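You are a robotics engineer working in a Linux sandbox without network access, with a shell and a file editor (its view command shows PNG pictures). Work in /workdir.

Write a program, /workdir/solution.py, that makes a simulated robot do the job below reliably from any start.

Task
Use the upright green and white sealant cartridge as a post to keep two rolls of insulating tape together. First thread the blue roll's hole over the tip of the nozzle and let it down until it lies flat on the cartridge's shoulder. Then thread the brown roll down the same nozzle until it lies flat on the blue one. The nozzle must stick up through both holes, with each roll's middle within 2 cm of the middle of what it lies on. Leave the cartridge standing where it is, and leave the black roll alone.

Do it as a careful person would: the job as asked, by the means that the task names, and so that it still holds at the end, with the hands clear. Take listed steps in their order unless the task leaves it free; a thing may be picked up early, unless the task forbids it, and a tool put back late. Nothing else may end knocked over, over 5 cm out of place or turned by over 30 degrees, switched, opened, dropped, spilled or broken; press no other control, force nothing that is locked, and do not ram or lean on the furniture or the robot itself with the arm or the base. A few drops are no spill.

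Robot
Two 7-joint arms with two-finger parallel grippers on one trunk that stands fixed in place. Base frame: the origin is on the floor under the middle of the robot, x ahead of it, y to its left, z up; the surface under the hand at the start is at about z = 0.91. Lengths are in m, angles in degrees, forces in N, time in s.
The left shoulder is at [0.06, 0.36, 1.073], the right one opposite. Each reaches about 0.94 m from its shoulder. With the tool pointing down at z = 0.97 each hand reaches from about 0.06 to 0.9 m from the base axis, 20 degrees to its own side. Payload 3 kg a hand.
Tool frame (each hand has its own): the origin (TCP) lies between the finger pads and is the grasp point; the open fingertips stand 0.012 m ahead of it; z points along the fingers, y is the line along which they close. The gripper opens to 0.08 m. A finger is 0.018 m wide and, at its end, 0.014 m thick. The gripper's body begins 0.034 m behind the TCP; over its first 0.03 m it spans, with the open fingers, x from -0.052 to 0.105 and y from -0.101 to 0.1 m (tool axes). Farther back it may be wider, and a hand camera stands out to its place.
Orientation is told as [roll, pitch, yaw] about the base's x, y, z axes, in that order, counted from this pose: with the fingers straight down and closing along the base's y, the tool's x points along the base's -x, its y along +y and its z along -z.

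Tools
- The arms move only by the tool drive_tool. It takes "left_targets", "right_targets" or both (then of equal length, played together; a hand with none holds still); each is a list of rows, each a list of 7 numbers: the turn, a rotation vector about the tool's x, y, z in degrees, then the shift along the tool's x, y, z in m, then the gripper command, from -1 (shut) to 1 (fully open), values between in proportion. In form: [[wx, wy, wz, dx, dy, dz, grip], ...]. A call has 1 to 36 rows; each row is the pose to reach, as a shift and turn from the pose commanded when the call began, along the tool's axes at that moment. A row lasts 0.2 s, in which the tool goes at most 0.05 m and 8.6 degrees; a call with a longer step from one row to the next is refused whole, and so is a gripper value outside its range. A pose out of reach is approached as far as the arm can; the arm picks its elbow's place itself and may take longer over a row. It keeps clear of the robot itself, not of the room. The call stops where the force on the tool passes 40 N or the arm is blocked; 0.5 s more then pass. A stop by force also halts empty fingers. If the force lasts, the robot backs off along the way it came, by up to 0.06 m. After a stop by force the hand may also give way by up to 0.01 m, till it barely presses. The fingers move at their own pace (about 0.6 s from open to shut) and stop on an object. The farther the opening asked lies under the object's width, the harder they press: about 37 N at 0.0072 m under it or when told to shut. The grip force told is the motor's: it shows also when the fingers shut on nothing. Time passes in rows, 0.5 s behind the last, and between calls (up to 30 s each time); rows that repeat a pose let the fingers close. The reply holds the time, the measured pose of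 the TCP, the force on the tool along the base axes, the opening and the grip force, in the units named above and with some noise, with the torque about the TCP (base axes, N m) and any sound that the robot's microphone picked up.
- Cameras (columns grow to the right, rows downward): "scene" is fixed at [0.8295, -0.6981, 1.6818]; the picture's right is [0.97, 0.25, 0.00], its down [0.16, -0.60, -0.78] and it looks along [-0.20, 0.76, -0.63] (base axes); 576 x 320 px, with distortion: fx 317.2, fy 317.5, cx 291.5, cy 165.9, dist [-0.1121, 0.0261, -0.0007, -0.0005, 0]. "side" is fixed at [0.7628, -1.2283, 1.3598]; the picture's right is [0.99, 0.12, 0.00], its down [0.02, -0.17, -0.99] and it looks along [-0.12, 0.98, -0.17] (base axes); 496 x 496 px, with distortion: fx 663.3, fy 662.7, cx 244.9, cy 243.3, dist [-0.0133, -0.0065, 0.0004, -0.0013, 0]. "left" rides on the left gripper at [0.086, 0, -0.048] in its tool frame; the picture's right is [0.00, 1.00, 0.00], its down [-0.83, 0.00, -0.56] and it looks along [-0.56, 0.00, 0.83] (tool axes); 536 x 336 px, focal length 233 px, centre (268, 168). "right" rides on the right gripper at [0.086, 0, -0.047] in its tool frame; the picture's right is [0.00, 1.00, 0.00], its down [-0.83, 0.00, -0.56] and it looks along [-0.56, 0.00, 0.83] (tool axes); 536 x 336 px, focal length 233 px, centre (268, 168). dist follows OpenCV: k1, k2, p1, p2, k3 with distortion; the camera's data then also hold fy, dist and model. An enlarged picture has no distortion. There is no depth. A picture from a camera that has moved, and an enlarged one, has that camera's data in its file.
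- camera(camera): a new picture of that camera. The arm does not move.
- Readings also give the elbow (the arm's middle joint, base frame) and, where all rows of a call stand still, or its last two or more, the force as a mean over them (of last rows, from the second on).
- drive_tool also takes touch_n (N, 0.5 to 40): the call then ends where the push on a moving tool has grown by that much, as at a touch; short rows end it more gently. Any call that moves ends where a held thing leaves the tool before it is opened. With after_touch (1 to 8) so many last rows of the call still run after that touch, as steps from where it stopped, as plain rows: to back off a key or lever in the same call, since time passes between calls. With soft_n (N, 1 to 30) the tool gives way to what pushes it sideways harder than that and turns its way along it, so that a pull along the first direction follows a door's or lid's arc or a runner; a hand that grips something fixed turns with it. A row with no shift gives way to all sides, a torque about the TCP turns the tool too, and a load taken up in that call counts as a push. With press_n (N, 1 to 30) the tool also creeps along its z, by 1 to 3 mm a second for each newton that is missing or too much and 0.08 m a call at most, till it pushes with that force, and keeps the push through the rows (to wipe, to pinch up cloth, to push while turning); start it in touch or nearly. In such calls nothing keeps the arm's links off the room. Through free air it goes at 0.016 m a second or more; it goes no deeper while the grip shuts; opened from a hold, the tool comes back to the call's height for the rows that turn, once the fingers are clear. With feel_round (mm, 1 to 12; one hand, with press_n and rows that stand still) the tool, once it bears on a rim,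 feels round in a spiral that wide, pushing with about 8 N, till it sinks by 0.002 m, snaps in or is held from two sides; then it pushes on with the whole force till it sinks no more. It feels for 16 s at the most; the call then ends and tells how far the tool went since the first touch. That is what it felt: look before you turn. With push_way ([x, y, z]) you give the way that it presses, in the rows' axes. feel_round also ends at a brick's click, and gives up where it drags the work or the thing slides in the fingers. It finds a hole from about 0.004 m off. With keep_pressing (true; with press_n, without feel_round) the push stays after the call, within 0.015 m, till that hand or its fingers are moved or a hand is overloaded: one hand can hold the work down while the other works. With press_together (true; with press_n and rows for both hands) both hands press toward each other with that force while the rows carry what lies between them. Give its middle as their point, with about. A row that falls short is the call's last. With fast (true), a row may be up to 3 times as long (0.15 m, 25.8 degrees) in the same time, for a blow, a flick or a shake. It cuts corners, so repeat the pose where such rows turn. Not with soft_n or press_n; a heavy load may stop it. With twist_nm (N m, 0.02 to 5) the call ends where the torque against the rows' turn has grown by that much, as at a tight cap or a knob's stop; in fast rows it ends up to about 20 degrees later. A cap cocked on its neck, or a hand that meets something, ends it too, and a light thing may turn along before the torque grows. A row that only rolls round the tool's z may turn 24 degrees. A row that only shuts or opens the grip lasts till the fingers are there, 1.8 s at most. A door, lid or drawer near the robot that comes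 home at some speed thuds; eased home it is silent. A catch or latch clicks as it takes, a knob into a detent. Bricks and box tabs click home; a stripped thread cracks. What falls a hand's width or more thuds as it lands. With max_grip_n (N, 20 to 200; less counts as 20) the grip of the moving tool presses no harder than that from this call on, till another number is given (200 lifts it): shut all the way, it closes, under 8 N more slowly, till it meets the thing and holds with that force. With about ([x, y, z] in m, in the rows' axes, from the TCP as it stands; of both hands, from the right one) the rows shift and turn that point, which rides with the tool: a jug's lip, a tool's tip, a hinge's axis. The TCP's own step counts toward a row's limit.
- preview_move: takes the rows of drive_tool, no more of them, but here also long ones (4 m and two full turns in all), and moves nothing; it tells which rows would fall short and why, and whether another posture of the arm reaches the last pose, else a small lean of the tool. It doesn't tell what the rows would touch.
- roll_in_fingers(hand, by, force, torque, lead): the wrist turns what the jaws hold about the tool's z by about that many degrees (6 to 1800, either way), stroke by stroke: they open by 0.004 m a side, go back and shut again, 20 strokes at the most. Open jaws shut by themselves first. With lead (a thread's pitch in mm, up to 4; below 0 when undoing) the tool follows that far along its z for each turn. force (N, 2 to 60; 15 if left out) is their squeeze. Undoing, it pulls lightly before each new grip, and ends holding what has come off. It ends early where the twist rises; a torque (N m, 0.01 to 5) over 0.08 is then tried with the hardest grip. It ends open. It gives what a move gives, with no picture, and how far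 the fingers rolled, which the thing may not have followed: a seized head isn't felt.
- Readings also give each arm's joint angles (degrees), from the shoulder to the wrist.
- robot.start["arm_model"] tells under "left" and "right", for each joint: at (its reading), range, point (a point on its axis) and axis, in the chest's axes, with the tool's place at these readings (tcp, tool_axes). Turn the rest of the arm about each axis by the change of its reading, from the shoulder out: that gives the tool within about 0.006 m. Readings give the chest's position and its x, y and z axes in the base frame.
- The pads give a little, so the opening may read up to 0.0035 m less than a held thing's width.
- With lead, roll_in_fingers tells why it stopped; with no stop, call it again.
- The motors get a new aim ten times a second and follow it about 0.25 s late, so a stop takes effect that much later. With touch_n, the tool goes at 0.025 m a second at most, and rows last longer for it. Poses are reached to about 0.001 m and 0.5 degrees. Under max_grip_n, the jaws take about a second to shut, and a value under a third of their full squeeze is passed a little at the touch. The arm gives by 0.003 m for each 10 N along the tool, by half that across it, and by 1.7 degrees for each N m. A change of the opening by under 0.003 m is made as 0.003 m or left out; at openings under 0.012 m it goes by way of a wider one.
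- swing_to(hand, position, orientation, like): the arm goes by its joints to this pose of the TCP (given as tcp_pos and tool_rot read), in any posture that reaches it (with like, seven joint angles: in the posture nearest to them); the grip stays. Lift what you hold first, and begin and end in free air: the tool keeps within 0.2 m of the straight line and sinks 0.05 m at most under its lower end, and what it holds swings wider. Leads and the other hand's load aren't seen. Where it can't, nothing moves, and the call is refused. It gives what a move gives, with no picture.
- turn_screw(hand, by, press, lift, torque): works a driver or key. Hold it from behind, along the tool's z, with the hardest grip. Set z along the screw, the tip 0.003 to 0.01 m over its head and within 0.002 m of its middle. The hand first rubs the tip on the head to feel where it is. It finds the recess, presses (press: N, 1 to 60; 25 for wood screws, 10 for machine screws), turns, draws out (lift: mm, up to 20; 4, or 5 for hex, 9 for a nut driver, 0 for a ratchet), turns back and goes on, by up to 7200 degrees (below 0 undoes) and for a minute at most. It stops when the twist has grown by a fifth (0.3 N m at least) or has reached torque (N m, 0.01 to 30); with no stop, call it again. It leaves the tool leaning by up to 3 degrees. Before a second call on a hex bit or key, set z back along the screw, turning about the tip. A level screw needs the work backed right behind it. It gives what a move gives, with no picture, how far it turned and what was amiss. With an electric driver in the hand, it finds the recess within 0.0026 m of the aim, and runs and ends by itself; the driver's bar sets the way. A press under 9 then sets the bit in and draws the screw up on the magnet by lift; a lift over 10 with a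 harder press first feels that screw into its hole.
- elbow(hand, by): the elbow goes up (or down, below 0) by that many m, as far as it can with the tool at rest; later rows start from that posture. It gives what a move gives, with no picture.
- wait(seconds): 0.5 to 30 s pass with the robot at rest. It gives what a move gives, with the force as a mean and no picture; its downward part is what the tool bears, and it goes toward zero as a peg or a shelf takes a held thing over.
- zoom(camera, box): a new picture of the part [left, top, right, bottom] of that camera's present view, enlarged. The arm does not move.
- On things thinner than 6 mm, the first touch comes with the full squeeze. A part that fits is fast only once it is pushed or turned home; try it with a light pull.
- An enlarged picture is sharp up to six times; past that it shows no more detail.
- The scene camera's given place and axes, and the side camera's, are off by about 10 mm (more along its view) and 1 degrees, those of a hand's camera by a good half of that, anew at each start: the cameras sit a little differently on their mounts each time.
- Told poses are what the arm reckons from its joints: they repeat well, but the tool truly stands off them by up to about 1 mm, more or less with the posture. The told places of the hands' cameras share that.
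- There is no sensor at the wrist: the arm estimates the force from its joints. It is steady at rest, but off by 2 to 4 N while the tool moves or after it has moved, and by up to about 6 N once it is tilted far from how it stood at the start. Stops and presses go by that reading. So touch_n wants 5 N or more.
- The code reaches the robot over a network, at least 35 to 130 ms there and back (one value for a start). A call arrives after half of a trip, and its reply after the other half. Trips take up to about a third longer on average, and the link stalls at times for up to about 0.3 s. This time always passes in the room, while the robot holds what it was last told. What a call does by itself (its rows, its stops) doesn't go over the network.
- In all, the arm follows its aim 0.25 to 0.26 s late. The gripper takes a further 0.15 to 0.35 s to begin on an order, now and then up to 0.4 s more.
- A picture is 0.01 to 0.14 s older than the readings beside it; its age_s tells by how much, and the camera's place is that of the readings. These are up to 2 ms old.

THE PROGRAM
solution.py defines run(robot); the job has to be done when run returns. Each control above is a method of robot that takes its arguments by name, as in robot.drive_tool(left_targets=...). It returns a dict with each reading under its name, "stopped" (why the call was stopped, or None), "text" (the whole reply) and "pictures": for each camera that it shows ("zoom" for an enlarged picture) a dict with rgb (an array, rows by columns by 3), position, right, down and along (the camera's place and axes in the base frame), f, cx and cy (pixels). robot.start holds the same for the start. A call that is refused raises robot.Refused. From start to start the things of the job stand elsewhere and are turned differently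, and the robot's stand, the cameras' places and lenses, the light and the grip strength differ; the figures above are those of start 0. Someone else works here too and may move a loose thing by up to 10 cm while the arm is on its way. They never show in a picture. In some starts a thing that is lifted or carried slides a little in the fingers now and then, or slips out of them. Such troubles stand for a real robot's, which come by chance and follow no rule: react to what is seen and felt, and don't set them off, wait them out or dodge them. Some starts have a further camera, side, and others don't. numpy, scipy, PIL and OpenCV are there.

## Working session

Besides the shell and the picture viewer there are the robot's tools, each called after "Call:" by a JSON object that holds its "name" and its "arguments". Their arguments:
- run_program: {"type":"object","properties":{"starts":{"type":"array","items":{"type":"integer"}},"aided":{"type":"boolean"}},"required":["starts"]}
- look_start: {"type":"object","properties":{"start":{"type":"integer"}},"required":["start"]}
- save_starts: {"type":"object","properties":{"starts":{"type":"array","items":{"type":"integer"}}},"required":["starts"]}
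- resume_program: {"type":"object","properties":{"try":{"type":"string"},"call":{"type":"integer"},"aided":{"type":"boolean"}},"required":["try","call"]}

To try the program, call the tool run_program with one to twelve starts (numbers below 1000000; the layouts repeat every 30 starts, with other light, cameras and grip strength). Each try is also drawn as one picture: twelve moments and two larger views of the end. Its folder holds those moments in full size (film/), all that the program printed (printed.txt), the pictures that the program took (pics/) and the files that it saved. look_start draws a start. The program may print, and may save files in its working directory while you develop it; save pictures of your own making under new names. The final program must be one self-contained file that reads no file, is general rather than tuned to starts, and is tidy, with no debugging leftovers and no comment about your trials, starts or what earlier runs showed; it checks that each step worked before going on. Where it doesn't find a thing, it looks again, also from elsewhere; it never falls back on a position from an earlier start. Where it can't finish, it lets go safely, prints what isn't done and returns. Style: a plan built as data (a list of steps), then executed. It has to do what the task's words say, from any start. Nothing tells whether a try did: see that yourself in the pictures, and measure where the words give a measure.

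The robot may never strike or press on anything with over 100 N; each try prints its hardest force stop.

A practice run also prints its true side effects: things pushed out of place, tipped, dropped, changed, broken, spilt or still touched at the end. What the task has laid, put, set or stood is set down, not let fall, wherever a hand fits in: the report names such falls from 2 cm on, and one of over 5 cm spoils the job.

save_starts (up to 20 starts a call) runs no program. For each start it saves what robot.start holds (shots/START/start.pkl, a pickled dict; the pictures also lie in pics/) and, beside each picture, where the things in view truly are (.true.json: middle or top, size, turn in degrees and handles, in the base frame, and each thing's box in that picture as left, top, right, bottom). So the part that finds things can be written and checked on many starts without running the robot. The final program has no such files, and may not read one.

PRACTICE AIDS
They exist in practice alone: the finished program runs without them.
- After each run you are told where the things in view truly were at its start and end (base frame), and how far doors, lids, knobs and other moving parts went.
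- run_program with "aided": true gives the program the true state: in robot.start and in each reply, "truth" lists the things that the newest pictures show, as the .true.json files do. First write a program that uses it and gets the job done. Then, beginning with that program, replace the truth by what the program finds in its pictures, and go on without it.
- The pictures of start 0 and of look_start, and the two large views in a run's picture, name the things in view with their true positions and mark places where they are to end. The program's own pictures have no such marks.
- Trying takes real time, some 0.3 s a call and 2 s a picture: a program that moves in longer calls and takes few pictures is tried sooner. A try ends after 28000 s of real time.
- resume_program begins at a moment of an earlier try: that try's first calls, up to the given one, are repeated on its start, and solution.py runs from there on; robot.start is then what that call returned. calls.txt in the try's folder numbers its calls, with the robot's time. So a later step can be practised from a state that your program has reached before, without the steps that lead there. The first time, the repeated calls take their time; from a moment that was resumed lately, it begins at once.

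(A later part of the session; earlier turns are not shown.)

View /workdir/runs/012_start9/film.png

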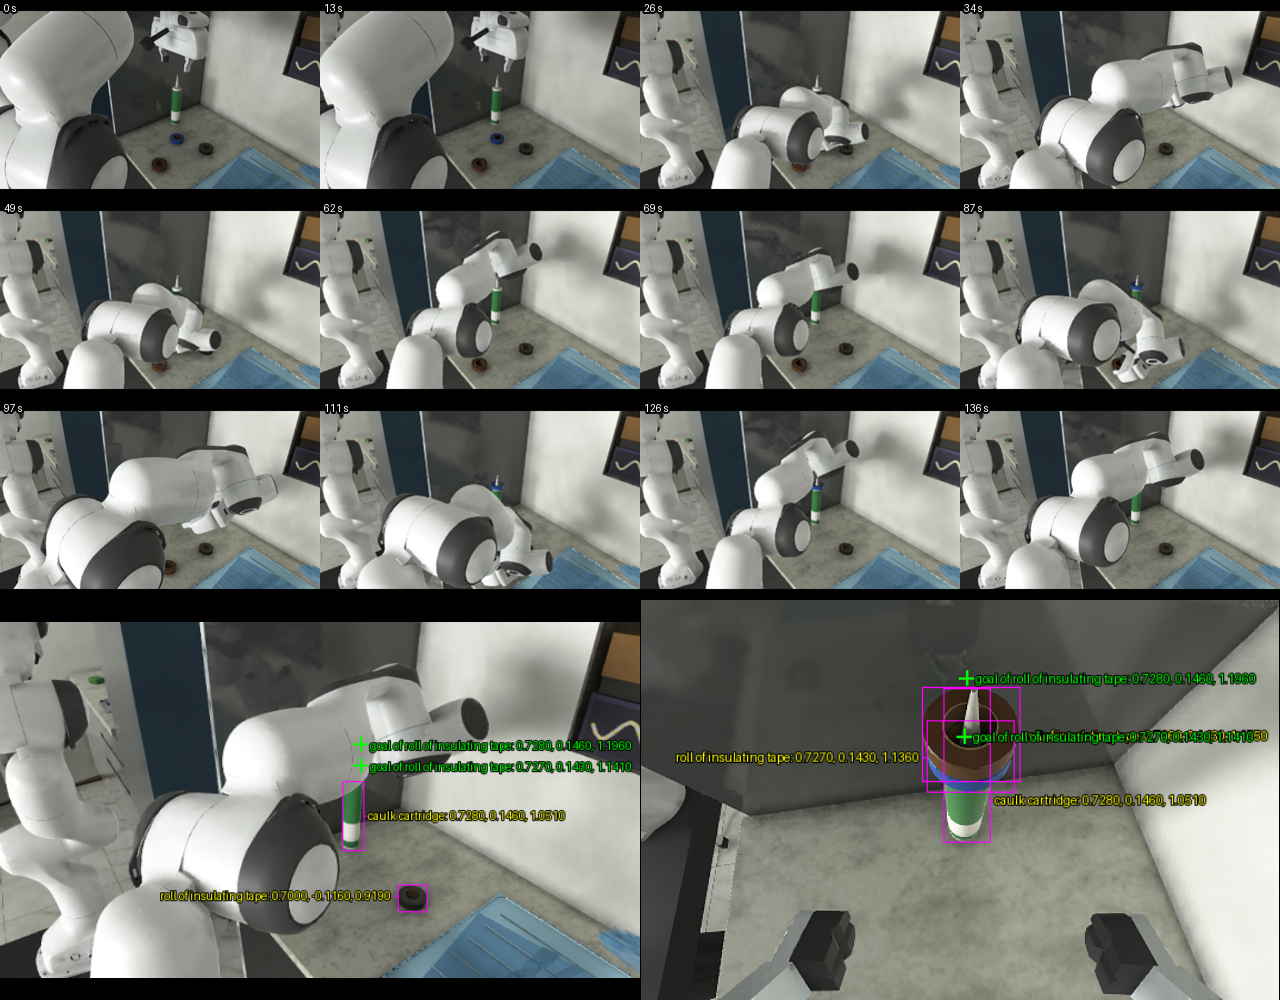

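Call:
{"name": "run_program", "arguments": {"starts": [0,1,2,3,4,5,6,7,8,10,12,13], "aided": true}}

```text
start 0: the program ran to its end; ended at 107 s after 67 calls; force stops 0; side effects: tape brown is still touched; picture: runs/013_start0/film.png
truly, at the start (base frame, m): roll of insulating tape middle [0.491, 0.107, 0.919], turned -79.0 degrees; caulk cartridge middle [0.891, -0.021, 1.051], turned 11.0 degrees; roll of insulating tape middle [0.731, -0.216, 0.919], turned 52.0 degrees
truly, at the end (base frame, m): roll of insulating tape middle [0.894, -0.021, 1.136], turned 177.0 degrees; caulk cartridge middle [0.891, -0.021, 1.051], turned 11.0 degrees; roll of insulating tape middle [0.773, -0.056, 1.215], turned 112.0 degrees; roll of insulating tape middle [0.833, -0.13, 0.919], turned -90.0 degrees
t 54 head 28 cost 4.7 rank 1 [ -11.    20.1   34.6  102.3  -11.3   -2.8 -181.5]
  pic19 t=92 corner [444.8 165.7   0. ] HOLD [  4.4  -1.4 -10.8] 54.4 err [ 1.4 -0.8 -1.8] tilt 10.2/10
Setback in step 'carry': the cartridge is not where it was
choose brown ('8.3', 'right', 55) None cpu 0.0
  enter right tilt 54 head 28 cost 4.7 rank 1 [ -17.9   22.5   40.2  100.4  -33.1   -1.4 -163.3]
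  pic20 t=95 corner [444.5 165.8   0. ] HOLD [  4.2  -1.2 -10.7] 54.3 err [ 1.3 -1.2 -1.1] tilt 10.2/10
Setback in step 'carry': the cartridge is not where it was
choose brown ('8.3', 'right', 55) None cpu 0.0
  enter right tilt 54 head 24 cost 5.0 rank 1 [ -15.9   22.3   37.2   97.   -56.6    1.8 -137.4]
  pic21 t=97 corner [444.4 165.4  -0. ] HOLD [  4.2  -1.4 -11.1] 54.4 err [ 1.5 -1.4 -1.5] tilt 9.8/10
Setback in step 'carry': the cartridge is not where it was
choose brown ('8.3', 'right', 55) None cpu 0.0
  enter right tilt 54 head 20 cost 5.0 rank 1 [   0.4   18.6   19.    97.1  -55.8    1.5 -130.3]
  pic22 t=99 corner [444.9 165.4   0. ] HOLD [  4.1  -1.3 -10.9] 54.3 err [ 2.  -1.7 -1.1] tilt 9.9/10
Setback in step 'carry': the cartridge is not where it was
choose brown ('8.3', 'right', 55) None cpu 0.0
  enter right tilt 54 head 12 cost 5.1 rank 1 [  12.7   17.5    8.5   94.5  -67.     9.8 -111.8]
  pic23 t=101 corner [445.2 165.9  -0. ] HOLD [  4.4  -1.  -10.8] 54.3 err [ 2.2 -1.3 -1.3] tilt 10.0/10
Setback in step 'carry': the cartridge is not where it was
choose brown ('8.3', 'right', 55) None cpu 0.0
  enter right tilt 54 head 16 cost 5.1 rank 1 [  42.2   18.   -24.7  101.2  -25.2   -2.  -147. ]
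  pic24 t=103 corner [445.1 166.   -0. ] HOLD [  4.6  -0.8 -11.7] 54.3 err [ 1.5 -1.4 -1.2] tilt 10.1/10
Setback in step 'carry': the cartridge is not where it was
choose brown ('8.3', 'right', 55) None cpu 0.0
  enter right tilt 54 head 16 cost 4.7 rank 1 [  51.2   19.1  -32.   102.5   -3.8   -2.8 -165.2]
  pic25 t=105 corner [445.4 166.3  -0.1] HOLD [  4.4  -1.  -11.2] 54.4 err [ 1.6 -1.5 -0.9] tilt 10.0/10
Setback in step 'carry': the cartridge is not where it was
choose brown ('8.3', 'right', 55) None cpu 0.0
   drift [  57.7   20.8  -36.7  101.9   17.1   -2.5 -183. ] [-1.8 -0.6  1.2  0.5 -6.4 -0.3  5.4]
  enter right tilt 54 head 16 cost 4.8 rank 1 [  57.7   20.8  -36.7  101.9   17.1   -2.5 -183. ]
  pic26 t=107 corner [444.9 166.4   0. ] HOLD [  4.6   0.  -11.2] 54.3 err [ 2.  -0.8 -0.7] tilt 10.1/10
Setback in step 'carry': the cartridge is not where it was
Not done

start 1: the program ran to its end; ended at 150 s after 87 calls; force stops 0; side effects: none; picture: runs/013_start1/film.png
truly, at the start (base frame, m): roll of insulating tape middle [0.425, 0.175, 0.919], turned 177.0 degrees; caulk cartridge middle [0.629, -0.013, 1.051], turned 16.0 degrees; roll of insulating tape middle [0.615, -0.158, 0.919], turned -172.0 degrees
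truly, at the end (base frame, m): roll of insulating tape middle [0.627, -0.013, 1.136], turned 158.0 degrees; caulk cartridge middle [0.629, -0.013, 1.051], turned 16.0 degrees; roll of insulating tape middle [0.628, -0.012, 1.155], turned 164.0 degrees; roll of insulating tape middle [0.735, -0.08, 0.919], turned -90.0 degrees
  57.1  134.3  -26.    39.4 -102.5]
  pic11 t=60 corner [394.3 216.7   0.1] cart [1.3 1.2] black [0.6 0.8] brown [0.1 0.9]
  pic12 t=63 corner [394.3 216.7   0.1] brown [ 0.  -0.3]
Setback in step 'pick': the brown roll does not sit properly in the fingers
   STOP 72.1 drive_tool stopped in row 1 (right hand): the held thing left the tool; the commanded pose is now the measured one
choose brown ('13.2', 'right', 55) None cpu 0.0
Setback in step 'carry': the brown roll slipped out of the fingers
  pic14 t=76 corner [394.3 216.7   0.1] cart [1.3 1.2] black [0.6 0.8] brown [11.4 12.7]
choose brown ('8.1', 'right', 55) None cpu 4.2
  enter right tilt 55 head 108 cost 4.9 rank 0 [-52.1  22.8  63.   95.   34.3  84.3  75.9]
  pic15 t=90 corner [390.4 213.2  -0.2] cart [-0.7 -0. ] black [-1.9 -1.4] brown [-1.6 -1. ]
  pic16 t=93 corner [390.4 213.2  -0.2] cart [ 0.  -0.8] black [-1.3 -1.3] brown [-0.5 -0.4]
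  pic17 t=102 corner [390.4 213.2  -0.2] cart [-0.2 -0.8] black [-2.1 -0.8] HOLD [  5.    0.6 -11.5] 55.3 err [-0.9 -0.  -1.8] tilt 0.4/0
  enter right tilt 55 head 100 cost 2.3 rank 0 [-48.2  21.6  64.6  93.2  37.   75.8  85. ]
  pic18 t=107 corner [390.4 213.8  -0.1] cart [-1.6  0.6] HOLD [  5.6   0.3 -11.4] 55.3 err [-0.4 -0.5 -1.2] tilt 0.1/0
   STOP 108.3 drive_tool stopped in row 4 (right hand): the held thing left the tool; the commanded pose is now the measured one
Setback in step 'carry': the brown roll slipped out of the fingers
  pic19 t=112 corner [390.4 213.8  -0.1] black [-2.1 -0.8] brown [10.9 12. ]
choose brown ('6.6', 'right', 55) None cpu 3.7
  enter right tilt 55 head 56 cost 4.1 rank 0 [-20.7 -17.7  28.9 130.4  73.4  46.5  88. ]
  pic20 t=119 corner [390.3 215.3  -0.2] cart [-0.3  0.9] black [-1.8 -0.5] brown [-1.4 -0.5]
  pic21 t=122 corner [390.3 215.3  -0.2] cart [-0.3 -0.1] black [-1.2 -0.4] brown [-0.8 -0.4]
  pic22 t=131 corner [390.3 215.3  -0.2] cart [-0.7  0.3] black [-1.  -0.1] HOLD [  5.8   0.6 -11.4] 55.1 err [-0.7 -0.5 -1.4] tilt 0.5/0
  enter right tilt 55 head 80 cost 2.5 rank 0 [-29.4  -7.9  36.2 114.7  63.8  67.6  82.8]
  pic23 t=137 corner [390.8 214.9  -0.2] cart [-0.7  0.6] black [-1.9 -0.9] HOLD [  5.7   0.1 -11.9] 55.1 err [-0.2  0.1 -2.3] tilt 0.1/0
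  pic24 t=140 corner [390.4 214.9  -0.1] HOLD [  6.1   0.4 -11.9] 55.0 err [ 0.2  0.3 -2.2] tilt 0.1/0
inspect [-0.8  1.  -1.9] [-1.3 -0.3] 0.9583333333333334
  pic27 t=150 corner [390.4 214.5  -0.2] cart [-1.1  0.5] black [-2.1 -0.8]
Done: both rolls lie on the cartridge.

start 2: the program ran to its end; ended at 87 s after 50 calls; force stops 0; side effects: none; picture: runs/013_start2/film.png
truly, at the start (base frame, m): roll of insulating tape middle [0.451, 0.443, 0.919], turned -70.0 degrees; caulk cartridge middle [0.359, 0.483, 1.051], turned -39.0 degrees; roll of insulating tape middle [0.246, 0.174, 0.919], turned 31.0 degrees
truly, at the end (base frame, m): roll of insulating tape middle [0.359, 0.478, 1.136], turned -95.0 degrees; caulk cartridge middle [0.359, 0.483, 1.051], turned -39.0 degrees; roll of insulating tape middle [0.362, 0.477, 1.155], turned -76.0 degrees; roll of insulating tape middle [0.446, 0.22, 0.919], turned -90.0 degrees
  pic2 t=0 corner [200.  515.7  -0.8] cart [19.  5.] black x blue [25.2 -0. ] brown [20.5 -1.8]
  pic2 t=0 corner [195.6 517.5   0.2] cart [-0.2  2.4] black x blue [-0.1  2.6]
  pic2 t=0 corner [200.  515.7  -0.7] cart [0.9 2.5] black x blue [0.3 4.5] brown [2.9 2.3]
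choose blue ('11.1', 'left', 55) None cpu 3.2
  enter left tilt 55 head 116 cost 3.8 rank 0 [  0.3  -1.5  19.  108.5 -38.3 112.8 -47. ]
  pic3 t=14 corner [202.5 513.3   0.3] cart [ 1.9 -3.4] blue [ 2.3 -0.6]
  pic4 t=17 corner [203.5 512.5   0.3] cart [ 1.9 -1.8] blue [ 0.1 -0.7]
  pic5 t=25 corner [204.1 512.2   0.4] cart [ 2.  -1.8] HOLD [  4.2   1.1 -13.1] 54.9 err [-0.4 -1.  -2.2] tilt 0.2/0
  enter left tilt 55 head 96 cost 2.8 rank 0 [ 21.7 -31.1   7.6 133.5 -42.1 108.3 -59.2]
  pic6 t=31 corner [201.  513.    0.2] cart [-0.3 -2.3] HOLD [  5.8   1.  -13.6] 55.0 err [-1.  -1.2 -3.1] tilt 0.2/0
  pic7 t=35 corner [201.  513.    0.2] HOLD [  7.3   1.1 -16.3] 58.6 err [-0.5 -1.1 -2.8] tilt 3.6/3
inspect [-0.3 -0.5 -2.2] [ 0.9 -1. ] 0.8333333333333334
  pic10 t=46 corner [200.6 513.7   0.2] cart [1.5 0. ]
choose brown ('6.5', 'left', 55) None cpu 3.8
  enter left tilt 55 head -168 cost 4.3 rank 0 [ 31.7 -11.  -17.2 116.8  23.5 122.3  31.9]
  pic11 t=54 corner [200.6 513.7   0.2] brown [1.  2.7]
  pic12 t=57 corner [200.6 513.7   0.2] brown [0.7 1. ]
  pic13 t=66 corner [200.6 513.7   0.2] HOLD [  7.3   0.1 -13. ] 54.8 err [-0.   0.1 -2.6] tilt 0.5/1
  enter left tilt 55 head 92 cost 3.1 rank 0 [ 38.5 -34.2  -3.5 135.6 -46.1 112.3 -56.6]
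  pic14 t=74 corner [200.1 513.6   0.1] cart [1.2 0. ] HOLD [  8.    0.8 -13.7] 57.9 err [-0.9 -0.9 -2.5] tilt 3.1/3
  pic15 t=78 corner [201.3 514.2  -0.7] HOLD [  8.3   1.1 -13.6] 58.1 err [-1.3 -0.2 -2.6] tilt 0.4/0
inspect [ 0.8 -0.7 -3. ] [ 0.7 -1. ] 0.8645833333333334
  pic18 t=87 corner [199.9 513.6   0.1] cart [ 2.  -0.4]
Done: both rolls lie on the cartridge.

start 3: the program ran to its end; ended at 82 s after 45 calls; force stops 0; side effects: none; picture: runs/013_start3/film.png
truly, at the start (base frame, m): roll of insulating tape middle [0.662, 0.017, 0.919], turned 119.0 degrees; caulk cartridge middle [0.774, 0.015, 1.051], turned -173.0 degrees; roll of insulating tape middle [0.462, -0.179, 0.919], turned -46.0 degrees
truly, at the end (base frame, m): roll of insulating tape middle [0.774, 0.017, 1.136], turned 114.0 degrees; caulk cartridge middle [0.774, 0.015, 1.051], turned -173.0 degrees; roll of insulating tape middle [0.774, 0.017, 1.155], turned -85.0 degrees; roll of insulating tape middle [0.72, -0.18, 0.919], turned -90.0 degrees
  pic2 t=0 corner [293.3 115.4  -0.1] cart [  4. -15.] black x blue [  1.  -25.2] brown [ -1.  -18.2]
  pic2 t=0 corner [293.4 115.4  -0.1] cart [-2.  -1.5] black x blue [ 0.5 -0.9] brown [ 0.  -0.4]
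  pic2 t=0 corner [293.4 115.4  -0.1]
choose blue ('7.6', 'right', 55) None cpu 3.8
  enter right tilt 55 head 84 cost 3.9 rank 0 [ 12.6   5.8   1.2 105.3  60.4  62.3  82.6]
  pic3 t=10 corner [293.9 115.4  -0.1] cart [-0.2 -0.2] blue [ 0.6 -0.7]
  pic4 t=13 corner [293.9 115.7  -0.1] cart [ 0.5 -1. ] blue [ 0.7 -0.7]
  pic5 t=22 corner [293.9 115.7  -0.1] cart [ 0.6 -0.8] HOLD [  5.   -0.5 -11.5] 54.6 err [ 1.   0.1 -0.7] tilt 0.8/0
  enter right tilt 55 head 80 cost 3.1 rank 0 [ 26.   22.3 -21.9  79.8  64.3  72.4  89.3]
  pic6 t=27 corner [294.2 115.1  -0. ] cart [0.3 0.6] HOLD [  5.3  -0.7 -11.6] 54.8 err [ 0.9 -0.5 -1.1] tilt 0.2/0
  pic7 t=31 corner [294.2 114.3  -0.1] HOLD [  4.7  -0.3 -10.8] 54.6 err [ 0.3  0.  -0.6] tilt 0.3/0
inspect [ 0.7  2.6 -1.6] [-2.2  0.3] 0.8645833333333334
  pic10 t=42 corner [294.6 115.9  -0.1] cart [0.8 0.7]
choose brown ('6.2', 'right', 55) None cpu 3.7
  enter right tilt 55 head 120 cost 3.6 rank 0 [ 31.   -1.3 -38.6 108.7  42.2 107.4  52.5]
  pic11 t=50 corner [286.8 115.3  -0.2] brown [ 0.2 -0.1]
  pic12 t=53 corner [286.8 115.3  -0.2] brown [ 0.2 -0.2]
   dls dev [ 28.7   7.8 -25.4 132.8  51.   80.   34.5] [ 5.9  0.5 -6.  -0.1  0.6  0.7 -0.4]
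  pic13 t=63 corner [286.8 115.3  -0.2] HOLD [  5.4  -0.2 -11.8] 55.1 err [ 0.7  0.1 -1. ] tilt 0.1/0
  enter right tilt 55 head 80 cost 2.9 rank 0 [ 40.9  26.5 -43.1  79.3  74.   78.3  87.2]
  pic14 t=69 corner [294.1 116.1  -0.1] cart [1.  1.1] HOLD [  5.1  -0.8 -11.5] 54.8 err [ 0.7 -0.5 -1.2] tilt 0.3/0
  pic15 t=72 corner [293.6 114.5  -0.3] HOLD [  5.2  -1.1 -11.4] 55.0 err [ 1.2 -0.1 -0.8] tilt 0.1/0
inspect [ 0.   2.2 -2. ] [-1.9  0. ] 0.9479166666666666
  pic18 t=82 corner [294.1 115.5  -0. ] cart [0.9 0.8]
Done: both rolls lie on the cartridge.

start 4: the program ran to its end; ended at 120 s after 68 calls; force stops 0; side effects: none; picture: runs/013_start4/film.png
truly, at the start (base frame, m): roll of insulating tape middle [0.79, 0.189, 0.919], turned -65.0 degrees; caulk cartridge middle [0.938, 0.186, 1.051], turned 87.0 degrees; roll of insulating tape middle [0.784, -0.071, 0.919], turned -51.0 degrees
truly, at the end (base frame, m): roll of insulating tape middle [0.934, 0.187, 1.136], turned -106.0 degrees; caulk cartridge middle [0.938, 0.186, 1.051], turned 87.0 degrees; roll of insulating tape middle [0.939, 0.187, 1.155], turned 12.0 degrees; roll of insulating tape middle [0.903, 0.02, 0.919], turned -90.0 degrees
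2.4
  enter left tilt 55 head 52 cost 4.0 rank 0 [ 15.9  25.5  23.6  79.  -65.6  84.2 -78.9]
  pic3 t=15 corner [490.  311.9  -0.1] cart [-3.5 -4.4] black [-3.3 -1.7] blue [-1.7 -3.3]
  pic4 t=18 corner [488.7 310.3   0. ] cart [-3.8 -3.3] blue [-1.4 -3.2]
  pic5 t=26 corner [488.6 310.4   0.1] cart [-3.8 -3.1] HOLD [  5.6  -0.9 -13.2] 55.2 err [-0.6 -2.8 -3.6] tilt 0.4/1
   STOP 27.9 drive_tool stopped in row 5 (left hand): the held thing left the tool; the commanded pose is now the measured one
Setback in step 'carry': the blue roll slipped out of the fingers
  pic6 t=32 corner [488.6 310.4   0.1] cart [-3.8 -3.1] black [-3.3 -1.7] blue [-13.6  10.5] brown [0.3 0.9]
choose blue ('8.4', 'left', 55) None cpu 3.1
  enter left tilt 55 head 44 cost 3.2 rank 0 [ 47.1  13.2 -11.2  95.3 -55.6  71.2 -80.5]
  pic7 t=38 corner [489.7 310.6   0.1] cart [-4.2 -4.9] black [-2.3 -2.5] blue [-2.5 -3.1]
  pic8 t=40 corner [489.7 310.6   0.1] blue [-2.5 -3.3]
  pic9 t=49 corner [489.7 310.6   0.1] HOLD [  6.4  -1.5 -13.4] 55.1 err [-1.2 -3.1 -2.8] tilt 0.5/0
  enter left tilt 55 head 4 cost 4.9 rank 0 [  62.8   24.4  -55.3   97.5    1.6   15.3 -157.4]
  pic10 t=56 corner [489.6 311.7   0. ] cart [-3.8 -2. ] black [-2.6 -1.2] HOLD [  6.5  -1.9 -13.6] 54.9 err [-2.1 -1.8 -3.4] tilt 0.4/0
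  pic11 t=59 corner [490.4 310.9   0. ] HOLD [  6.8  -2.4 -13.5] 55.0 err [-2.3 -2.5 -2.6] tilt 0.3/0
inspect [-0.9  1.3 -3.1] [-0.4 -0.6] 0.9166666666666666
  pic14 t=70 corner [490.1 311.9   0.1] cart [-1.6 -2. ] black [-2.1 -1.6]
choose brown ('9.5', 'left', 55) None cpu 2.2
  enter left tilt 55 head -64 cost 5.4 rank 0 [ 73.3  35.2 -69.8  90.6  90.1  62.2  94.8]
  pic15 t=82 corner [489.6 316.3  -0.4] black [-3.4  0.8] brown [-2.7  1.1]
  pic16 t=85 corner [489.6 316.3  -0.4] brown [-2.8  0.4]
  pic17 t=94 corner [489.6 316.3  -0.4] HOLD [  5.6  -2.1 -12.2] 55.0 err [-2.4 -0.3 -2.6] tilt 0.3/0
   drift [  60.9   24.2  -53.6   97.     1.    15.4 -157.4] [-3.5 -1.6  4.  -0.3 -6.2  0.4  4.3]
  enter left tilt 55 head 4 cost 6.3 rank 0 [  60.9   24.2  -53.6   97.     1.    15.4 -157.4]
  pic18 t=106 corner [492.  315.7  -0.4] cart [-0.6 -2. ] black [-2.5 -1.5] HOLD [  4.7  -1.9 -19.7] 54.3 err [-1.8 -2.3 -3.4] tilt 0.6/0
  pic19 t=110 corner [490.5 311.3  -0. ] HOLD [  4.7  -2.5 -19.5] 54.6 err [-2.3 -1.9 -2.2] tilt 0.2/0
inspect [-1.2  1.6 -0.5] [-0.6  0.8] 0.8958333333333334
  pic22 t=120 corner [490.1 312.   -0. ] cart [-1.8 -1.7] black [-2.4 -1.5]
Done: both rolls lie on the cartridge.

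start 5: the program ran to its end; ended at 106 s after 69 calls; force stops 0; side effects: tape brown is still touched; picture: runs/013_start5/film.png
truly, at the start (base frame, m): roll of insulating tape middle [0.706, 0.114, 0.919], turned -157.0 degrees; caulk cartridge middle [0.811, 0.144, 1.051], turned -95.0 degrees; roll of insulating tape middle [0.56, -0.006, 0.919], turned 128.0 degrees
truly, at the end (base frame, m): roll of insulating tape middle [0.81, 0.146, 1.136], turned 149.0 degrees; caulk cartridge middle [0.811, 0.144, 1.051], turned -95.0 degrees; roll of insulating tape middle [0.718, 0.064, 1.215], turned -156.0 degrees; roll of insulating tape middle [0.759, -0.08, 0.919], turned -90.0 degrees
rner [495.3 219.   -0.2] HOLD [  3.6  -0.6 -11.8] 54.4 err [ 1.1  0.1 -1.2] tilt 9.8/9
Setback in step 'carry': the cartridge is not where it was
choose brown ('11.0', 'right', 55) None cpu 0.0
  enter right tilt 54 head 40 cost 7.0 rank 1 [  -3.3   23.1   38.2   99.1  -26.1   -1.1 -169.8]
  pic20 t=93 corner [495.7 219.6  -0.3] HOLD [  3.4  -0.8 -12.1] 54.2 err [ 0.8  0.3 -1.6] tilt 10.2/9
Setback in step 'carry': the cartridge is not where it was
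choose brown ('11.0', 'right', 55) None cpu 0.0
  enter right tilt 54 head 36 cost 6.9 rank 1 [  17.6   18.8   16.1  100.4  -13.1   -2.6 -172.9]
  pic21 t=95 corner [496.4 220.7  -0.3] HOLD [  3.1  -0.7 -11.9] 54.2 err [ 1.2 -0.6 -2.3] tilt 10.0/9
Setback in step 'carry': the cartridge is not where it was
choose brown ('11.0', 'right', 55) None cpu 0.0
   drift [  26.4   18.1    9.1  100.6    8.2   -2.7 -191.2] [-3.3  0.2  2.7  0.2 -7.2 -0.2  6. ]
  enter right tilt 54 head 36 cost 6.8 rank 1 [  26.4   18.1    9.1  100.6    8.2   -2.7 -191.2]
  pic22 t=96 corner [496.7 221.   -0.3] HOLD [  3.8  -0.4 -12.3] 54.2 err [ 1.  -0.7 -1.7] tilt 10.0/9
Setback in step 'carry': the cartridge is not where it was
choose brown ('11.0', 'right', 55) None cpu 0.0
  enter right tilt 54 head 36 cost 7.1 rank 1 [   6.9   20.5   25.7   98.3  -36.1   -0.9 -153.8]
  pic23 t=98 corner [496.5 220.8  -0.4] HOLD [  3.2  -1.1 -12.3] 54.2 err [ 0.4 -0.1 -2.4] tilt 10.0/9
Setback in step 'carry': the cartridge is not where it was
choose brown ('11.0', 'right', 55) None cpu 0.0
   drift [   4.5   20.7   31.8  100.4   -2.7   -1.9 -189.3] [-1.8  0.4  1.3  0.  -6.4  0.   5.7]
  enter right tilt 54 head 40 cost 7.7 rank 1 [   4.5   20.7   31.8  100.4   -2.7   -1.9 -189.3]
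  pic24 t=101 corner [496.3 221.   -0.3] HOLD [  3.5  -0.8 -12.1] 54.1 err [ 1.5 -0.5 -2.2] tilt 10.1/9
Setback in step 'carry': the cartridge is not where it was
choose brown ('11.0', 'right', 55) None cpu 0.0
  enter right tilt 54 head 48 cost 7.8 rank 1 [ -20.5   33.    60.    97.3  -24.2    3.8 -186.6]
  pic25 t=103 corner [495.2 220.1  -0.3] HOLD [  3.6  -0.1 -12. ] 54.3 err [ 1.   0.  -1.9] tilt 9.8/9
Setback in step 'carry': the cartridge is not where it was
choose brown ('11.0', 'right', 55) None cpu 0.0
  enter right tilt 54 head 40 cost 7.7 rank 1 [ -25.7   41.9   70.6   91.8  -80.3   15.4 -136.5]
  pic26 t=106 corner [495.8 220.6  -0.3] HOLD [  3.2  -0.7 -12. ] 54.1 err [ 0.5  0.  -1.3] tilt 10.3/9
Setback in step 'carry': the cartridge is not where it was
Not done

start 6: the program ran to its end; ended at 0 s after 0 calls; force stops 0; side effects: none; picture: runs/013_start6/film.png
truly, at the start (base frame, m): roll of insulating tape middle [0.881, 0.048, 0.919], turned 33.0 degrees; caulk cartridge middle [0.671, -0.04, 1.051], turned 56.0 degrees; roll of insulating tape middle [0.591, -0.183, 0.919], turned 89.0 degrees
truly, at the end (base frame, m): roll of insulating tape middle [0.881, 0.048, 0.919], turned 33.0 degrees; caulk cartridge middle [0.671, -0.04, 1.051], turned 56.0 degrees; roll of insulating tape middle [0.591, -0.183, 0.919], turned 89.0 degrees
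  pic2 t=0 corner [401.  215.2  -0.2] cart [3. 0.] black x blue [ 2.1 -1. ] brown [ 3.9 -0.4]
  pic2 t=0 corner [401.  215.1  -0.2] cart [-0.3  2.4] blue [-1.6  1. ] brown [1.  0.5]
  pic2 t=0 corner [394.5 213.7  -0.4] cart [-1.5 -4.2] blue [-3.5 -6.1] brown [-0.7 -1.8]
Setback in step 'choose': neither hand can get at the blue roll
Setback in step 'choose': neither hand can get at the blue roll
Setback in step 'choose': neither hand can get at the blue roll
Setback in step 'choose': neither hand can get at the blue roll
Setback in step 'choose': neither hand can get at the blue roll
Setback in step 'choose': neither hand can get at the blue roll
Setback in step 'choose': neither hand can get at the blue roll
Setback in step 'choose': neither hand can get at the blue roll
Setback in step 'choose': neither hand can get at the blue roll
Setback in step 'choose': neither hand can get at the blue roll
Setback in step 'choose': neither hand can get at the blue roll
Setback in step 'choose': neither hand can get at the blue roll
Setback in step 'choose': neither hand can get at the blue roll
Not done

start 7: the program ran to its end; ended at 288 s after 181 calls; force stops 0; side effects: tape brown tipped; picture: runs/013_start7/film.png
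truly, at the start (base frame, m): roll of insulating tape middle [0.419, -0.05, 0.919], turned -179.0 degrees; caulk cartridge middle [0.917, -0.196, 1.051], turned 3.0 degrees; roll of insulating tape middle [0.543, -0.292, 0.919], turned 44.0 degrees
truly, at the end (base frame, m): roll of insulating tape middle [0.908, -0.2, 1.135], turned 120.0 degrees; caulk cartridge middle [0.917, -0.196, 1.051], turned 3.0 degrees; roll of insulating tape middle [0.536, -0.19, 0.944], turned -44.0 degrees
8  0.9]
  enter right tilt 34 head -8 cost 0.5 rank 0 [  22.6  -35.8  -30.9  132.3  -23.9   46.4 -169.2]
  pic49 t=248 corner [342.9  66.5  -0.1] black x
  enter right tilt 34 head -4 cost 0.4 rank 0 [  29.9   -4.4  -24.1  107.9  -10.3   42.9 -165.2]
  pic50 t=251 corner [343.3  66.3  -0.2] cart [ 0.5 -0.6] black [-0.9  0. ]
  enter right tilt 34 head 36 cost 0.7 rank 0 [  36.3   -9.4   -6.7  113.9    4.    41.6 -188.8]
  pic51 t=253 corner [340.8  63.9  -0.2] cart [-1.9  1.5] black x
Setback in step 'find': the brown roll is not to be seen
  pic52 t=253 corner [340.8  63.9  -0.2] cart [-1.9  1.5] black x
  enter right tilt 34 head 32 cost 0.3 rank 0 [  34.4  -34.4   -8.4  136.1   -2.    44.1 -184.9]
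  pic53 t=256 corner [340.8  65.9  -0.1] black x
   drift [  44.4    1.3  -25.8  101.7   -7.8   43.9 -165.2] [-8.2 -0.2  8.2  0.2  0.1 -0.2 -0.1]
  enter right tilt 34 head 8 cost 0.5 rank 0 [  44.4    1.3  -25.8  101.7   -7.8   43.9 -165.2]
  pic54 t=259 corner [343.   66.3  -0.1] cart [-0.1 -0.6] black [-0.9  0.6]
  enter right tilt 34 head -8 cost 0.5 rank 0 [  16.1  -33.9  -26.   132.6  -18.3   45.  -173.1]
  pic55 t=262 corner [340.8  65.8  -0.2]
  enter right tilt 34 head -4 cost 0.4 rank 0 [  28.6   -4.9  -22.9  108.4  -10.4   42.8 -165.2]
  pic56 t=265 corner [343.2  66.5  -0.2] cart [ 0.4 -0.6] black [-0.9  0.1]
  enter right tilt 34 head 44 cost 0.7 rank 0 [  94.6  -19.2  -59.3  112.9  -14.    43.8 -185. ]
  pic57 t=270 corner [343.6  66.   -0.8] cart [-1.4  0.7] black x
Setback in step 'find': the brown roll is not to be seen
  pic58 t=270 corner [343.6  66.   -0.8] cart [-1.4  0.7] black x
  enter right tilt 34 head 40 cost 0.5 rank 0 [  65.6  -41.5  -33.6  134.6  -23.3   48.4 -177.1]
  pic59 t=272 corner [340.9  65.5  -0.2] cart [-3.2  1. ] black x
  enter right tilt 34 head 8 cost 0.6 rank 0 [  42.1    1.2  -23.6  101.8   -7.9   43.8 -165.2]
  pic60 t=276 corner [342.   66.5  -0.2] cart [-0.9 -0.4] black [-1.9  0.5]
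  enter right tilt 34 head -8 cost 0.5 rank 0 [  22.5  -36.1  -30.8  132.5  -23.9   46.5 -169.2]
  pic61 t=279 corner [340.   65.5  -0.2]
  enter right tilt 34 head -4 cost 0.4 rank 0 [  28.2   -5.   -22.5  108.5  -10.4   42.8 -165.2]
  pic62 t=282 corner [343.   66.6  -0.2] cart [ 0.2 -0.5] black [-1.1  0.4]
  enter right tilt 34 head 44 cost 0.9 rank 0 [ 109.1  -31.1  -67.5  111.7  -32.5   48.5 -173.3]
  pic63 t=288 corner [342.   58.   -0.1] cart [-0.7  0.8] black x
Setback in step 'find': the brown roll is not to be seen
Not done

start 8: the program ran to its end; ended at 87 s after 49 calls; force stops 0; side effects: none; picture: runs/013_start8/film.png
truly, at the start (base frame, m): roll of insulating tape middle [0.85, 0.312, 0.919], turned -94.0 degrees; caulk cartridge middle [0.793, 0.425, 1.051], turned -116.0 degrees; roll of insulating tape middle [0.722, 0.209, 0.919], turned -22.0 degrees
truly, at the end (base frame, m): roll of insulating tape middle [0.792, 0.424, 1.136], turned -72.0 degrees; caulk cartridge middle [0.793, 0.425, 1.051], turned -116.0 degrees; roll of insulating tape middle [0.791, 0.427, 1.155], turned -8.0 degrees; roll of insulating tape middle [0.851, 0.17, 0.919], turned -90.0 degrees
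  pic2 t=0 corner [450.9 465.   -0.4] cart [9. 7.] black x blue [15.   1.5] brown [11.8 -0.1]
  pic2 t=0 corner [450.2 471.7   0.1] cart [-3.1  7.4] black x blue [-0.3  6.3] brown [-0.7  4.3]
  pic2 t=0 corner [450.8 465.   -0.3] cart [1.9 1.4] black x blue [2.2 0.7] brown [2.  0.8]
choose blue ('11.7', 'left', 55) None cpu 2.5
  enter left tilt 55 head 56 cost 4.0 rank 0 [ 17.4  27.2   5.7  75.5 -59.5  73.9 -85.8]
  pic3 t=17 corner [442.1 459.4   0.1] cart [-1.3 -5.2] black [-0.1 -2.7] blue [-0.3 -3.9] brown [ 0.8 -3.1]
  pic4 t=20 corner [440.5 459.2   0.1] cart [ 0.1 -5.3] blue [-0.7 -2.7]
  pic5 t=28 corner [440.8 459.    0.2] cart [ 0.4 -5.2] HOLD [  6.8  -1.7 -13.7] 54.9 err [-0.4 -2.4 -3.4] tilt 0.2/0
  enter left tilt 55 head 76 cost 2.6 rank 0 [ 24.3  27.9  -7.1  68.3 -51.4  89.5 -82.9]
  pic6 t=34 corner [443.1 460.2   0.1] cart [-0.9 -3.5] HOLD [  7.1  -1.2 -13.9] 55.0 err [ 0.5 -1.4 -3.4] tilt 0.3/0
  pic7 t=37 corner [443.4 459.3  -0. ] HOLD [  6.8  -0.9 -13.7] 55.5 err [ 0.2 -2.  -3.6] tilt 0.3/0
inspect [ 0.3  0.3 -3. ] [-0.8 -0.3] 0.875
  pic10 t=48 corner [443.  460.1   0.1] cart [ 0.7 -2.8] brown [ 1.2 -2.7]
choose brown ('5.7', 'left', 55) None cpu 3.1
  enter left tilt 55 head 68 cost 3.2 rank 0 [ 29.9  27.    9.5  73.5 -56.6  97.8 -71.7]
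  pic11 t=54 corner [441.7 458.5   0.1] cart [-2.6 -5. ] black [-0.3 -3. ] brown [ 0.3 -3.5]
  pic12 t=58 corner [441.7 458.5   0.1] black [-1.  -2.1] brown [-0.2 -3. ]
  pic13 t=67 corner [441.7 458.5   0.1] black [-0.9 -2.2] HOLD [  5.3  -1.1 -13.7] 55.3 err [ 0.6 -2.8 -3.2] tilt 0.5/1
  enter left tilt 55 head 80 cost 2.4 rank 0 [ 22.7  33.2  -4.7  59.9 -52.2  95.3 -82.6]
  pic14 t=73 corner [443.5 460.4   0.1] cart [-0.   0.1] HOLD [  5.5  -1.2 -13.9] 55.5 err [ 1.  -1.9 -3.6] tilt 0.3/0
  pic15 t=77 corner [443.5 460.4   0.1] HOLD [  5.7  -1.1 -13.7] 55.7 err [ 0.7 -1.9 -3. ] tilt 0.2/1
inspect [-1.2 -0.8 -2.4] [-1.8 -0.7] 0.8645833333333334
  pic18 t=87 corner [443.2 460.1   0. ] cart [ 1.8 -3.2]
Done: both rolls lie on the cartridge.

start 10: the program ran to its end; ended at 85 s after 47 calls; force stops 0; side effects: none; picture: runs/013_start10/film.png
truly, at the start (base frame, m): roll of insulating tape middle [0.695, 0.1, 0.919], turned 134.0 degrees; caulk cartridge middle [0.827, -0.068, 1.051], turned 34.0 degrees; roll of insulating tape middle [0.721, -0.028, 0.919], turned -142.0 degrees
truly, at the end (base frame, m): roll of insulating tape middle [0.825, -0.068, 1.136], turned 133.0 degrees; caulk cartridge middle [0.827, -0.068, 1.051], turned 34.0 degrees; roll of insulating tape middle [0.826, -0.068, 1.155], turned -139.0 degrees; roll of insulating tape middle [0.95, -0.09, 0.919], turned -90.0 degrees; blue protective film middle [0.892, -0.451, 0.915], its own corners [[0.689, -0.25, 0.914], [0.732, -0.705, 0.913], [1.09, -0.672, 0.918], [1.043, -0.191, 0.913]], 95% lying open
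  pic2 t=0 corner [653.1 264.3  -1.7] cart [-1. -4.] black x blue [ 6.8 -8.1] brown [ 5.8 -4.4]
  pic2 t=0 corner [657.5 261.4  -0.6] cart [ 3.1 -5.7] black x blue [ 5.1 -4.5] brown [ 3.5 -4.6]
  pic2 t=0 corner [651.8 263.9  -1.3] cart [ 1.8 -4.7] blue [ 0.2 -0.6] brown [0.1 0.1]
choose blue ('9.3', 'right', 55) None cpu 4.0
  enter right tilt 55 head 72 cost 5.2 rank 0 [  5.8   9.2  21.2 104.1  58.4  40.   96. ]
  pic3 t=14 corner [650.4 266.   -0.6] blue [-2.   0.5] brown [-2.3  0.8]
  pic4 t=17 corner [650.4 266.   -0.6] blue [-0.2  0.7]
  pic5 t=26 corner [650.4 266.   -0.6] HOLD [  5.5   0.8 -10.8] 54.5 err [-0.5  1.  -1.1] tilt 0.6/1
  enter right tilt 55 head 68 cost 3.8 rank 0 [ 18.7  20.4 -18.8  82.7  63.   65.5  92.4]
  pic6 t=32 corner [641.2 266.7  -0.8] cart [-0.4  0.2] black [-2.8 -0.3] brown [-1.7  1. ] HOLD [  5.7   0.3 -11.7] 54.6 err [ 0.2  1.3 -1.2] tilt 0.2/0
  pic7 t=35 corner [639.5 267.3  -0.7] HOLD [  5.6   0.2 -11.8] 54.7 err [-0.4  0.7 -1.7] tilt 0.4/1
inspect [-1.   2.2 -2.9] [-1.4  0.4] 0.9270833333333334
  pic10 t=46 corner [639.7 266.1  -0.6] cart [-0.8  1. ] black [-3.  -0.5] brown [-2.1  0.9]
choose brown ('6.8', 'right', 55) None cpu 3.9
  enter right tilt 55 head 68 cost 3.9 rank 0 [ -7.    3.8  20.9 109.5  61.4  47.7  89.5]
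  pic11 t=53 corner [635.9 265.5  -0.8] cart [-1.  -1.3] black [-4.  -0.3] brown [-1.8  0.1]
  pic12 t=56 corner [635.9 265.5  -0.8] cart [-1.   0.3] brown [-0.1  0.8]
  pic13 t=65 corner [635.9 265.5  -0.8] cart [-1.6  0.7] HOLD [  5.1   0.6 -11.9] 55.1 err [-0.1  0.8 -2. ] tilt 0.4/0
  enter right tilt 55 head 72 cost 3.3 rank 0 [ 17.9  23.6 -19.8  78.   64.4  70.8  90.7]
  pic14 t=71 corner [639.7 266.   -0.7] cart [-0.5  1.1] black [-3.  -0.5] HOLD [  5.7   0.5 -12. ] 55.2 err [ 0.5  0.9 -1.4] tilt 0.2/0
  pic15 t=74 corner [639.6 267.   -0.6] HOLD [  5.2   0.4 -11.4] 54.8 err [-0.2  1.2 -1.3] tilt 0.7/0
inspect [ 0.3  1.3 -2.6] [-1.3  0.2] 0.96875
  pic18 t=84 corner [639.8 266.2  -0.6] cart [-0.7  1.1] black [-2.9 -0.2]
Done: both rolls lie on the cartridge.

start 12: the program ran to its end; ended at 81 s after 49 calls; force stops 0; side effects: none; picture: runs/013_start12/film.png
truly, at the start (base frame, m): roll of insulating tape middle [0.636, -0.149, 0.919], turned 157.0 degrees; caulk cartridge middle [0.793, -0.255, 1.051], turned -64.0 degrees; roll of insulating tape middle [0.587, -0.277, 0.919], turned -158.0 degrees
truly, at the end (base frame, m): roll of insulating tape middle [0.79, -0.26, 1.136], turned 117.0 degrees; caulk cartridge middle [0.793, -0.255, 1.051], turned -64.0 degrees; roll of insulating tape middle [0.79, -0.259, 1.155], turned 157.0 degrees; roll of insulating tape middle [0.628, -0.458, 0.919], turned -135.0 degrees
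  pic2 t=0 corner [637.5 -60.8 -44.9] cart [1. 7.] black x blue [-3.  37.1] brown [-4.2 27.9]
  pic2 t=0 corner [637.  -60.6 -44.9] cart [-12.3   0.3] blue [-9.9 -1.2] brown [-9.6  0.9]
  pic2 t=0 corner [652.5 -59.6 -45.2] cart [5.1 0.2] black x blue [ 6.2 -1. ] brown [ 5.5 -1.1]
choose blue ('7.7', 'right', 55) None cpu 3.2
   drift [  8.6  -3.9 -14.7  96.   27.5  97.9  31.8] [-7.8  0.2  7.6 -0.3  0.3  0.4 -0.1]
  enter right tilt 55 head 96 cost 4.0 rank 0 [ 15.2  11.4 -23.5  96.3  57.   92.4  67.6]
  pic3 t=14 corner [652.5 -59.6 -45.2] cart [-0.1 -1.5] blue [ 0.1 -3.5] brown [ 0.3 -3.2]
  pic4 t=17 corner [652.5 -59.6 -45.2] blue [ 0.4 -1.8]
  pic5 t=26 corner [652.5 -59.6 -45.2] HOLD [  6.3  -0.2 -10.8] 55.3 err [ 0.2 -0.5 -1.5] tilt 0.1/1
  enter right tilt 55 head 60 cost 2.8 rank 0 [ 21.5  10.4 -37.5  97.1  64.5  71.   84.2]
  pic6 t=31 corner [647.1 -64.5 -45.2] cart [-0.1 -3.3] HOLD [  6.4  -0.9 -11.1] 55.3 err [ 0.9 -0.8 -1.5] tilt 0.3/0
  pic7 t=34 corner [648.1 -64.2 -45.4] HOLD [  6.5  -0.8 -11.4] 55.4 err [ 0.5 -0.7 -1.5] tilt 0.3/0
inspect [-1.5 -1.7 -2. ] [ 0.7 -0.6] 0.8958333333333334
  pic10 t=45 corner [647.  -63.8 -45.1] cart [-0.8 -2.3]
choose brown ('5.9', 'right', 55) None cpu 3.1
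  enter right tilt 55 head 92 cost 3.3 rank 0 [ 11.3   3.8 -33.1 104.9  51.1  98.3  61. ]
  pic11 t=51 corner [646.6 -65.3 -44.8] cart [-2.2 -2. ] brown [-0.2 -3.3]
  pic12 t=53 corner [646.6 -65.3 -44.8] brown [ 0.7 -1.8]
  pic13 t=62 corner [646.6 -65.3 -44.8] HOLD [  6.6  -0.6 -12.1] 55.4 err [ 0.9 -0.2 -1.6] tilt 0.5/0
   drift [ 25.4  -1.4 -32.9 110.7  59.9  50.8  92.3] [-10.    0.1   9.9  -0.1  -0.1   0.1   0.3]
  enter right tilt 55 head 48 cost 2.7 rank 0 [ 25.4  -1.4 -32.9 110.7  59.9  50.8  92.3]
  pic14 t=68 corner [641.6 -58.1 -45.2] cart [-0.3 -3. ] HOLD [  6.4  -0.8 -11.9] 55.3 err [ 0.6 -0.6 -1. ] tilt 0.2/0
  pic15 t=72 corner [641.6 -58.1 -45.2] HOLD [  6.8  -0.9 -11.6] 55.1 err [ 0.4 -1.  -0.5] tilt 0.6/1
inspect [-1.9 -0.8 -1.1] [ 0.5 -0.7] 0.9166666666666666
  pic18 t=81 corner [640.1 -57.5 -45.2] cart [-1.6 -2.4]
Done: both rolls lie on the cartridge.

start 13: the program ran to its end; ended at 106 s after 57 calls; force stops 0; side effects: none; picture: runs/013_start13/film.png
truly, at the start (base frame, m): roll of insulating tape middle [0.712, -0.064, 0.919], turned -117.0 degrees; caulk cartridge middle [0.697, 0.033, 1.051], turned -36.0 degrees; roll of insulating tape middle [0.48, -0.111, 0.919], turned 147.0 degrees
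truly, at the end (base frame, m): roll of insulating tape middle [0.697, 0.032, 1.136], turned -82.0 degrees; caulk cartridge middle [0.697, 0.033, 1.051], turned -36.0 degrees; roll of insulating tape middle [0.697, 0.032, 1.155], turned 123.0 degrees; roll of insulating tape middle [0.739, -0.18, 0.919], turned -90.0 degrees
 3.5
   drift [ 10.8   2.5  -0.3 108.3  48.6  52.6  97.5] [-7.9 -0.   8.1  0.1 -0.3 -0.1  0.2]
  enter right tilt 45 head 68 cost 4.1 rank 0 [ 10.8   2.5  -0.3 108.3  48.6  52.6  97.5]
  pic3 t=10 corner [292.  111.1  -0. ] cart [-1.9 -2.2] black [-0.8 -1.6] blue [-1.2 -2.1]
  pic4 t=12 corner [292.  111.1  -0. ] cart [-0.8 -0.4] blue [-0.6  0.1]
   STOP 17.1 drive_tool stopped in row 11 (right hand): the force on the tool changed by as much as was asked; the commanded pose now 
Setback in step 'pick': the right hand met something on its way
choose blue ('6.8', 'right', 45) None cpu 3.4
  enter right tilt 45 head 72 cost 3.3 rank 0 [-11.5   4.6  21.6 105.7  46.7  55.9  95.4]
  pic5 t=28 corner [291.5 110.8   0. ] cart [-1.5 -2.4] black [-0.7 -1.5] blue [-0.8 -1.6]
Setback in step 'pick': the blue roll lies elsewhere now
choose blue ('6.6', 'right', 55) None cpu 4.6
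  enter right tilt 55 head 52 cost 3.8 rank 0 [  3.7 -18.6   8.8 134.4  68.6  36.5  92.8]
  pic6 t=35 corner [290.6 112.   -0.1] cart [-3.6 -2. ] black [-1.7 -0.6] blue [-1.8 -1. ]
  pic7 t=38 corner [290.6 112.   -0.1] cart [-0.7 -1. ] black [0.2 0.7] blue [-0.2  0.5]
  pic8 t=47 corner [290.6 112.   -0.1] cart [-0.7 -0.7] HOLD [  6.   -0.6 -10.4] 55.5 err [ 0.8  1.2 -1.2] tilt 0.5/0
  enter right tilt 55 head 88 cost 3.2 rank 0 [-1.1 13.8 13.3 90.8 54.7 70.  86.1]
  pic9 t=54 corner [292.1 111.9   0.1] cart [-1.6 -0.7] HOLD [  6.   -0.6 -10.7] 55.5 err [-0.9  1.1 -1.1] tilt 0.0/1
  pic10 t=57 corner [292.1 111.9   0.1] HOLD [  5.7  -0.5 -10.5] 55.8 err [-1.   1.3 -1.6] tilt 0.3/1
inspect [ 0.5  1.  -3. ] [-1.2 -0.3] 0.8229166666666666
  pic13 t=68 corner [291.9 111.3   0.1] cart [-1.9 -1.1]
choose brown ('5.8', 'right', 55) None cpu 3.9
  enter right tilt 55 head 112 cost 3.5 rank 0 [  8.1  -5.   -9.2 114.6  48.6  96.1  60.8]
  pic14 t=75 corner [297.6 110.7   0.1] cart [-2.7 -1.1] brown [-0.8 -1.7]
  pic15 t=77 corner [297.6 110.7   0.1] brown [-0.8  0.2]
  pic16 t=87 corner [297.6 110.7   0.1] HOLD [  6.1  -0.3 -10.7] 55.1 err [-0.6  0.8 -1.2] tilt 0.3/1
  enter right tilt 55 head 88 cost 2.5 rank 0 [14.1 13.2 -4.2 90.7 58.3 72.6 84.9]
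  pic17 t=92 corner [292.4 111.8   0.1] cart [-1.1 -0.3] HOLD [  6.2  -0.6 -11.1] 55.0 err [-0.8  0.9 -1.7] tilt 0.3/0
  pic18 t=96 corner [292.4 111.8   0.1] HOLD [  6.6  -0.3 -10.9] 55.1 err [-1.1  1.  -1.9] tilt 0.4/1
inspect [ 0.5  0.8 -2.9] [-0.8 -0.3] 0.9375
  pic21 t=106 corner [292.2 111.7   0.1] cart [-1.4 -0.7]
Done: both rolls lie on the cartridge.
```

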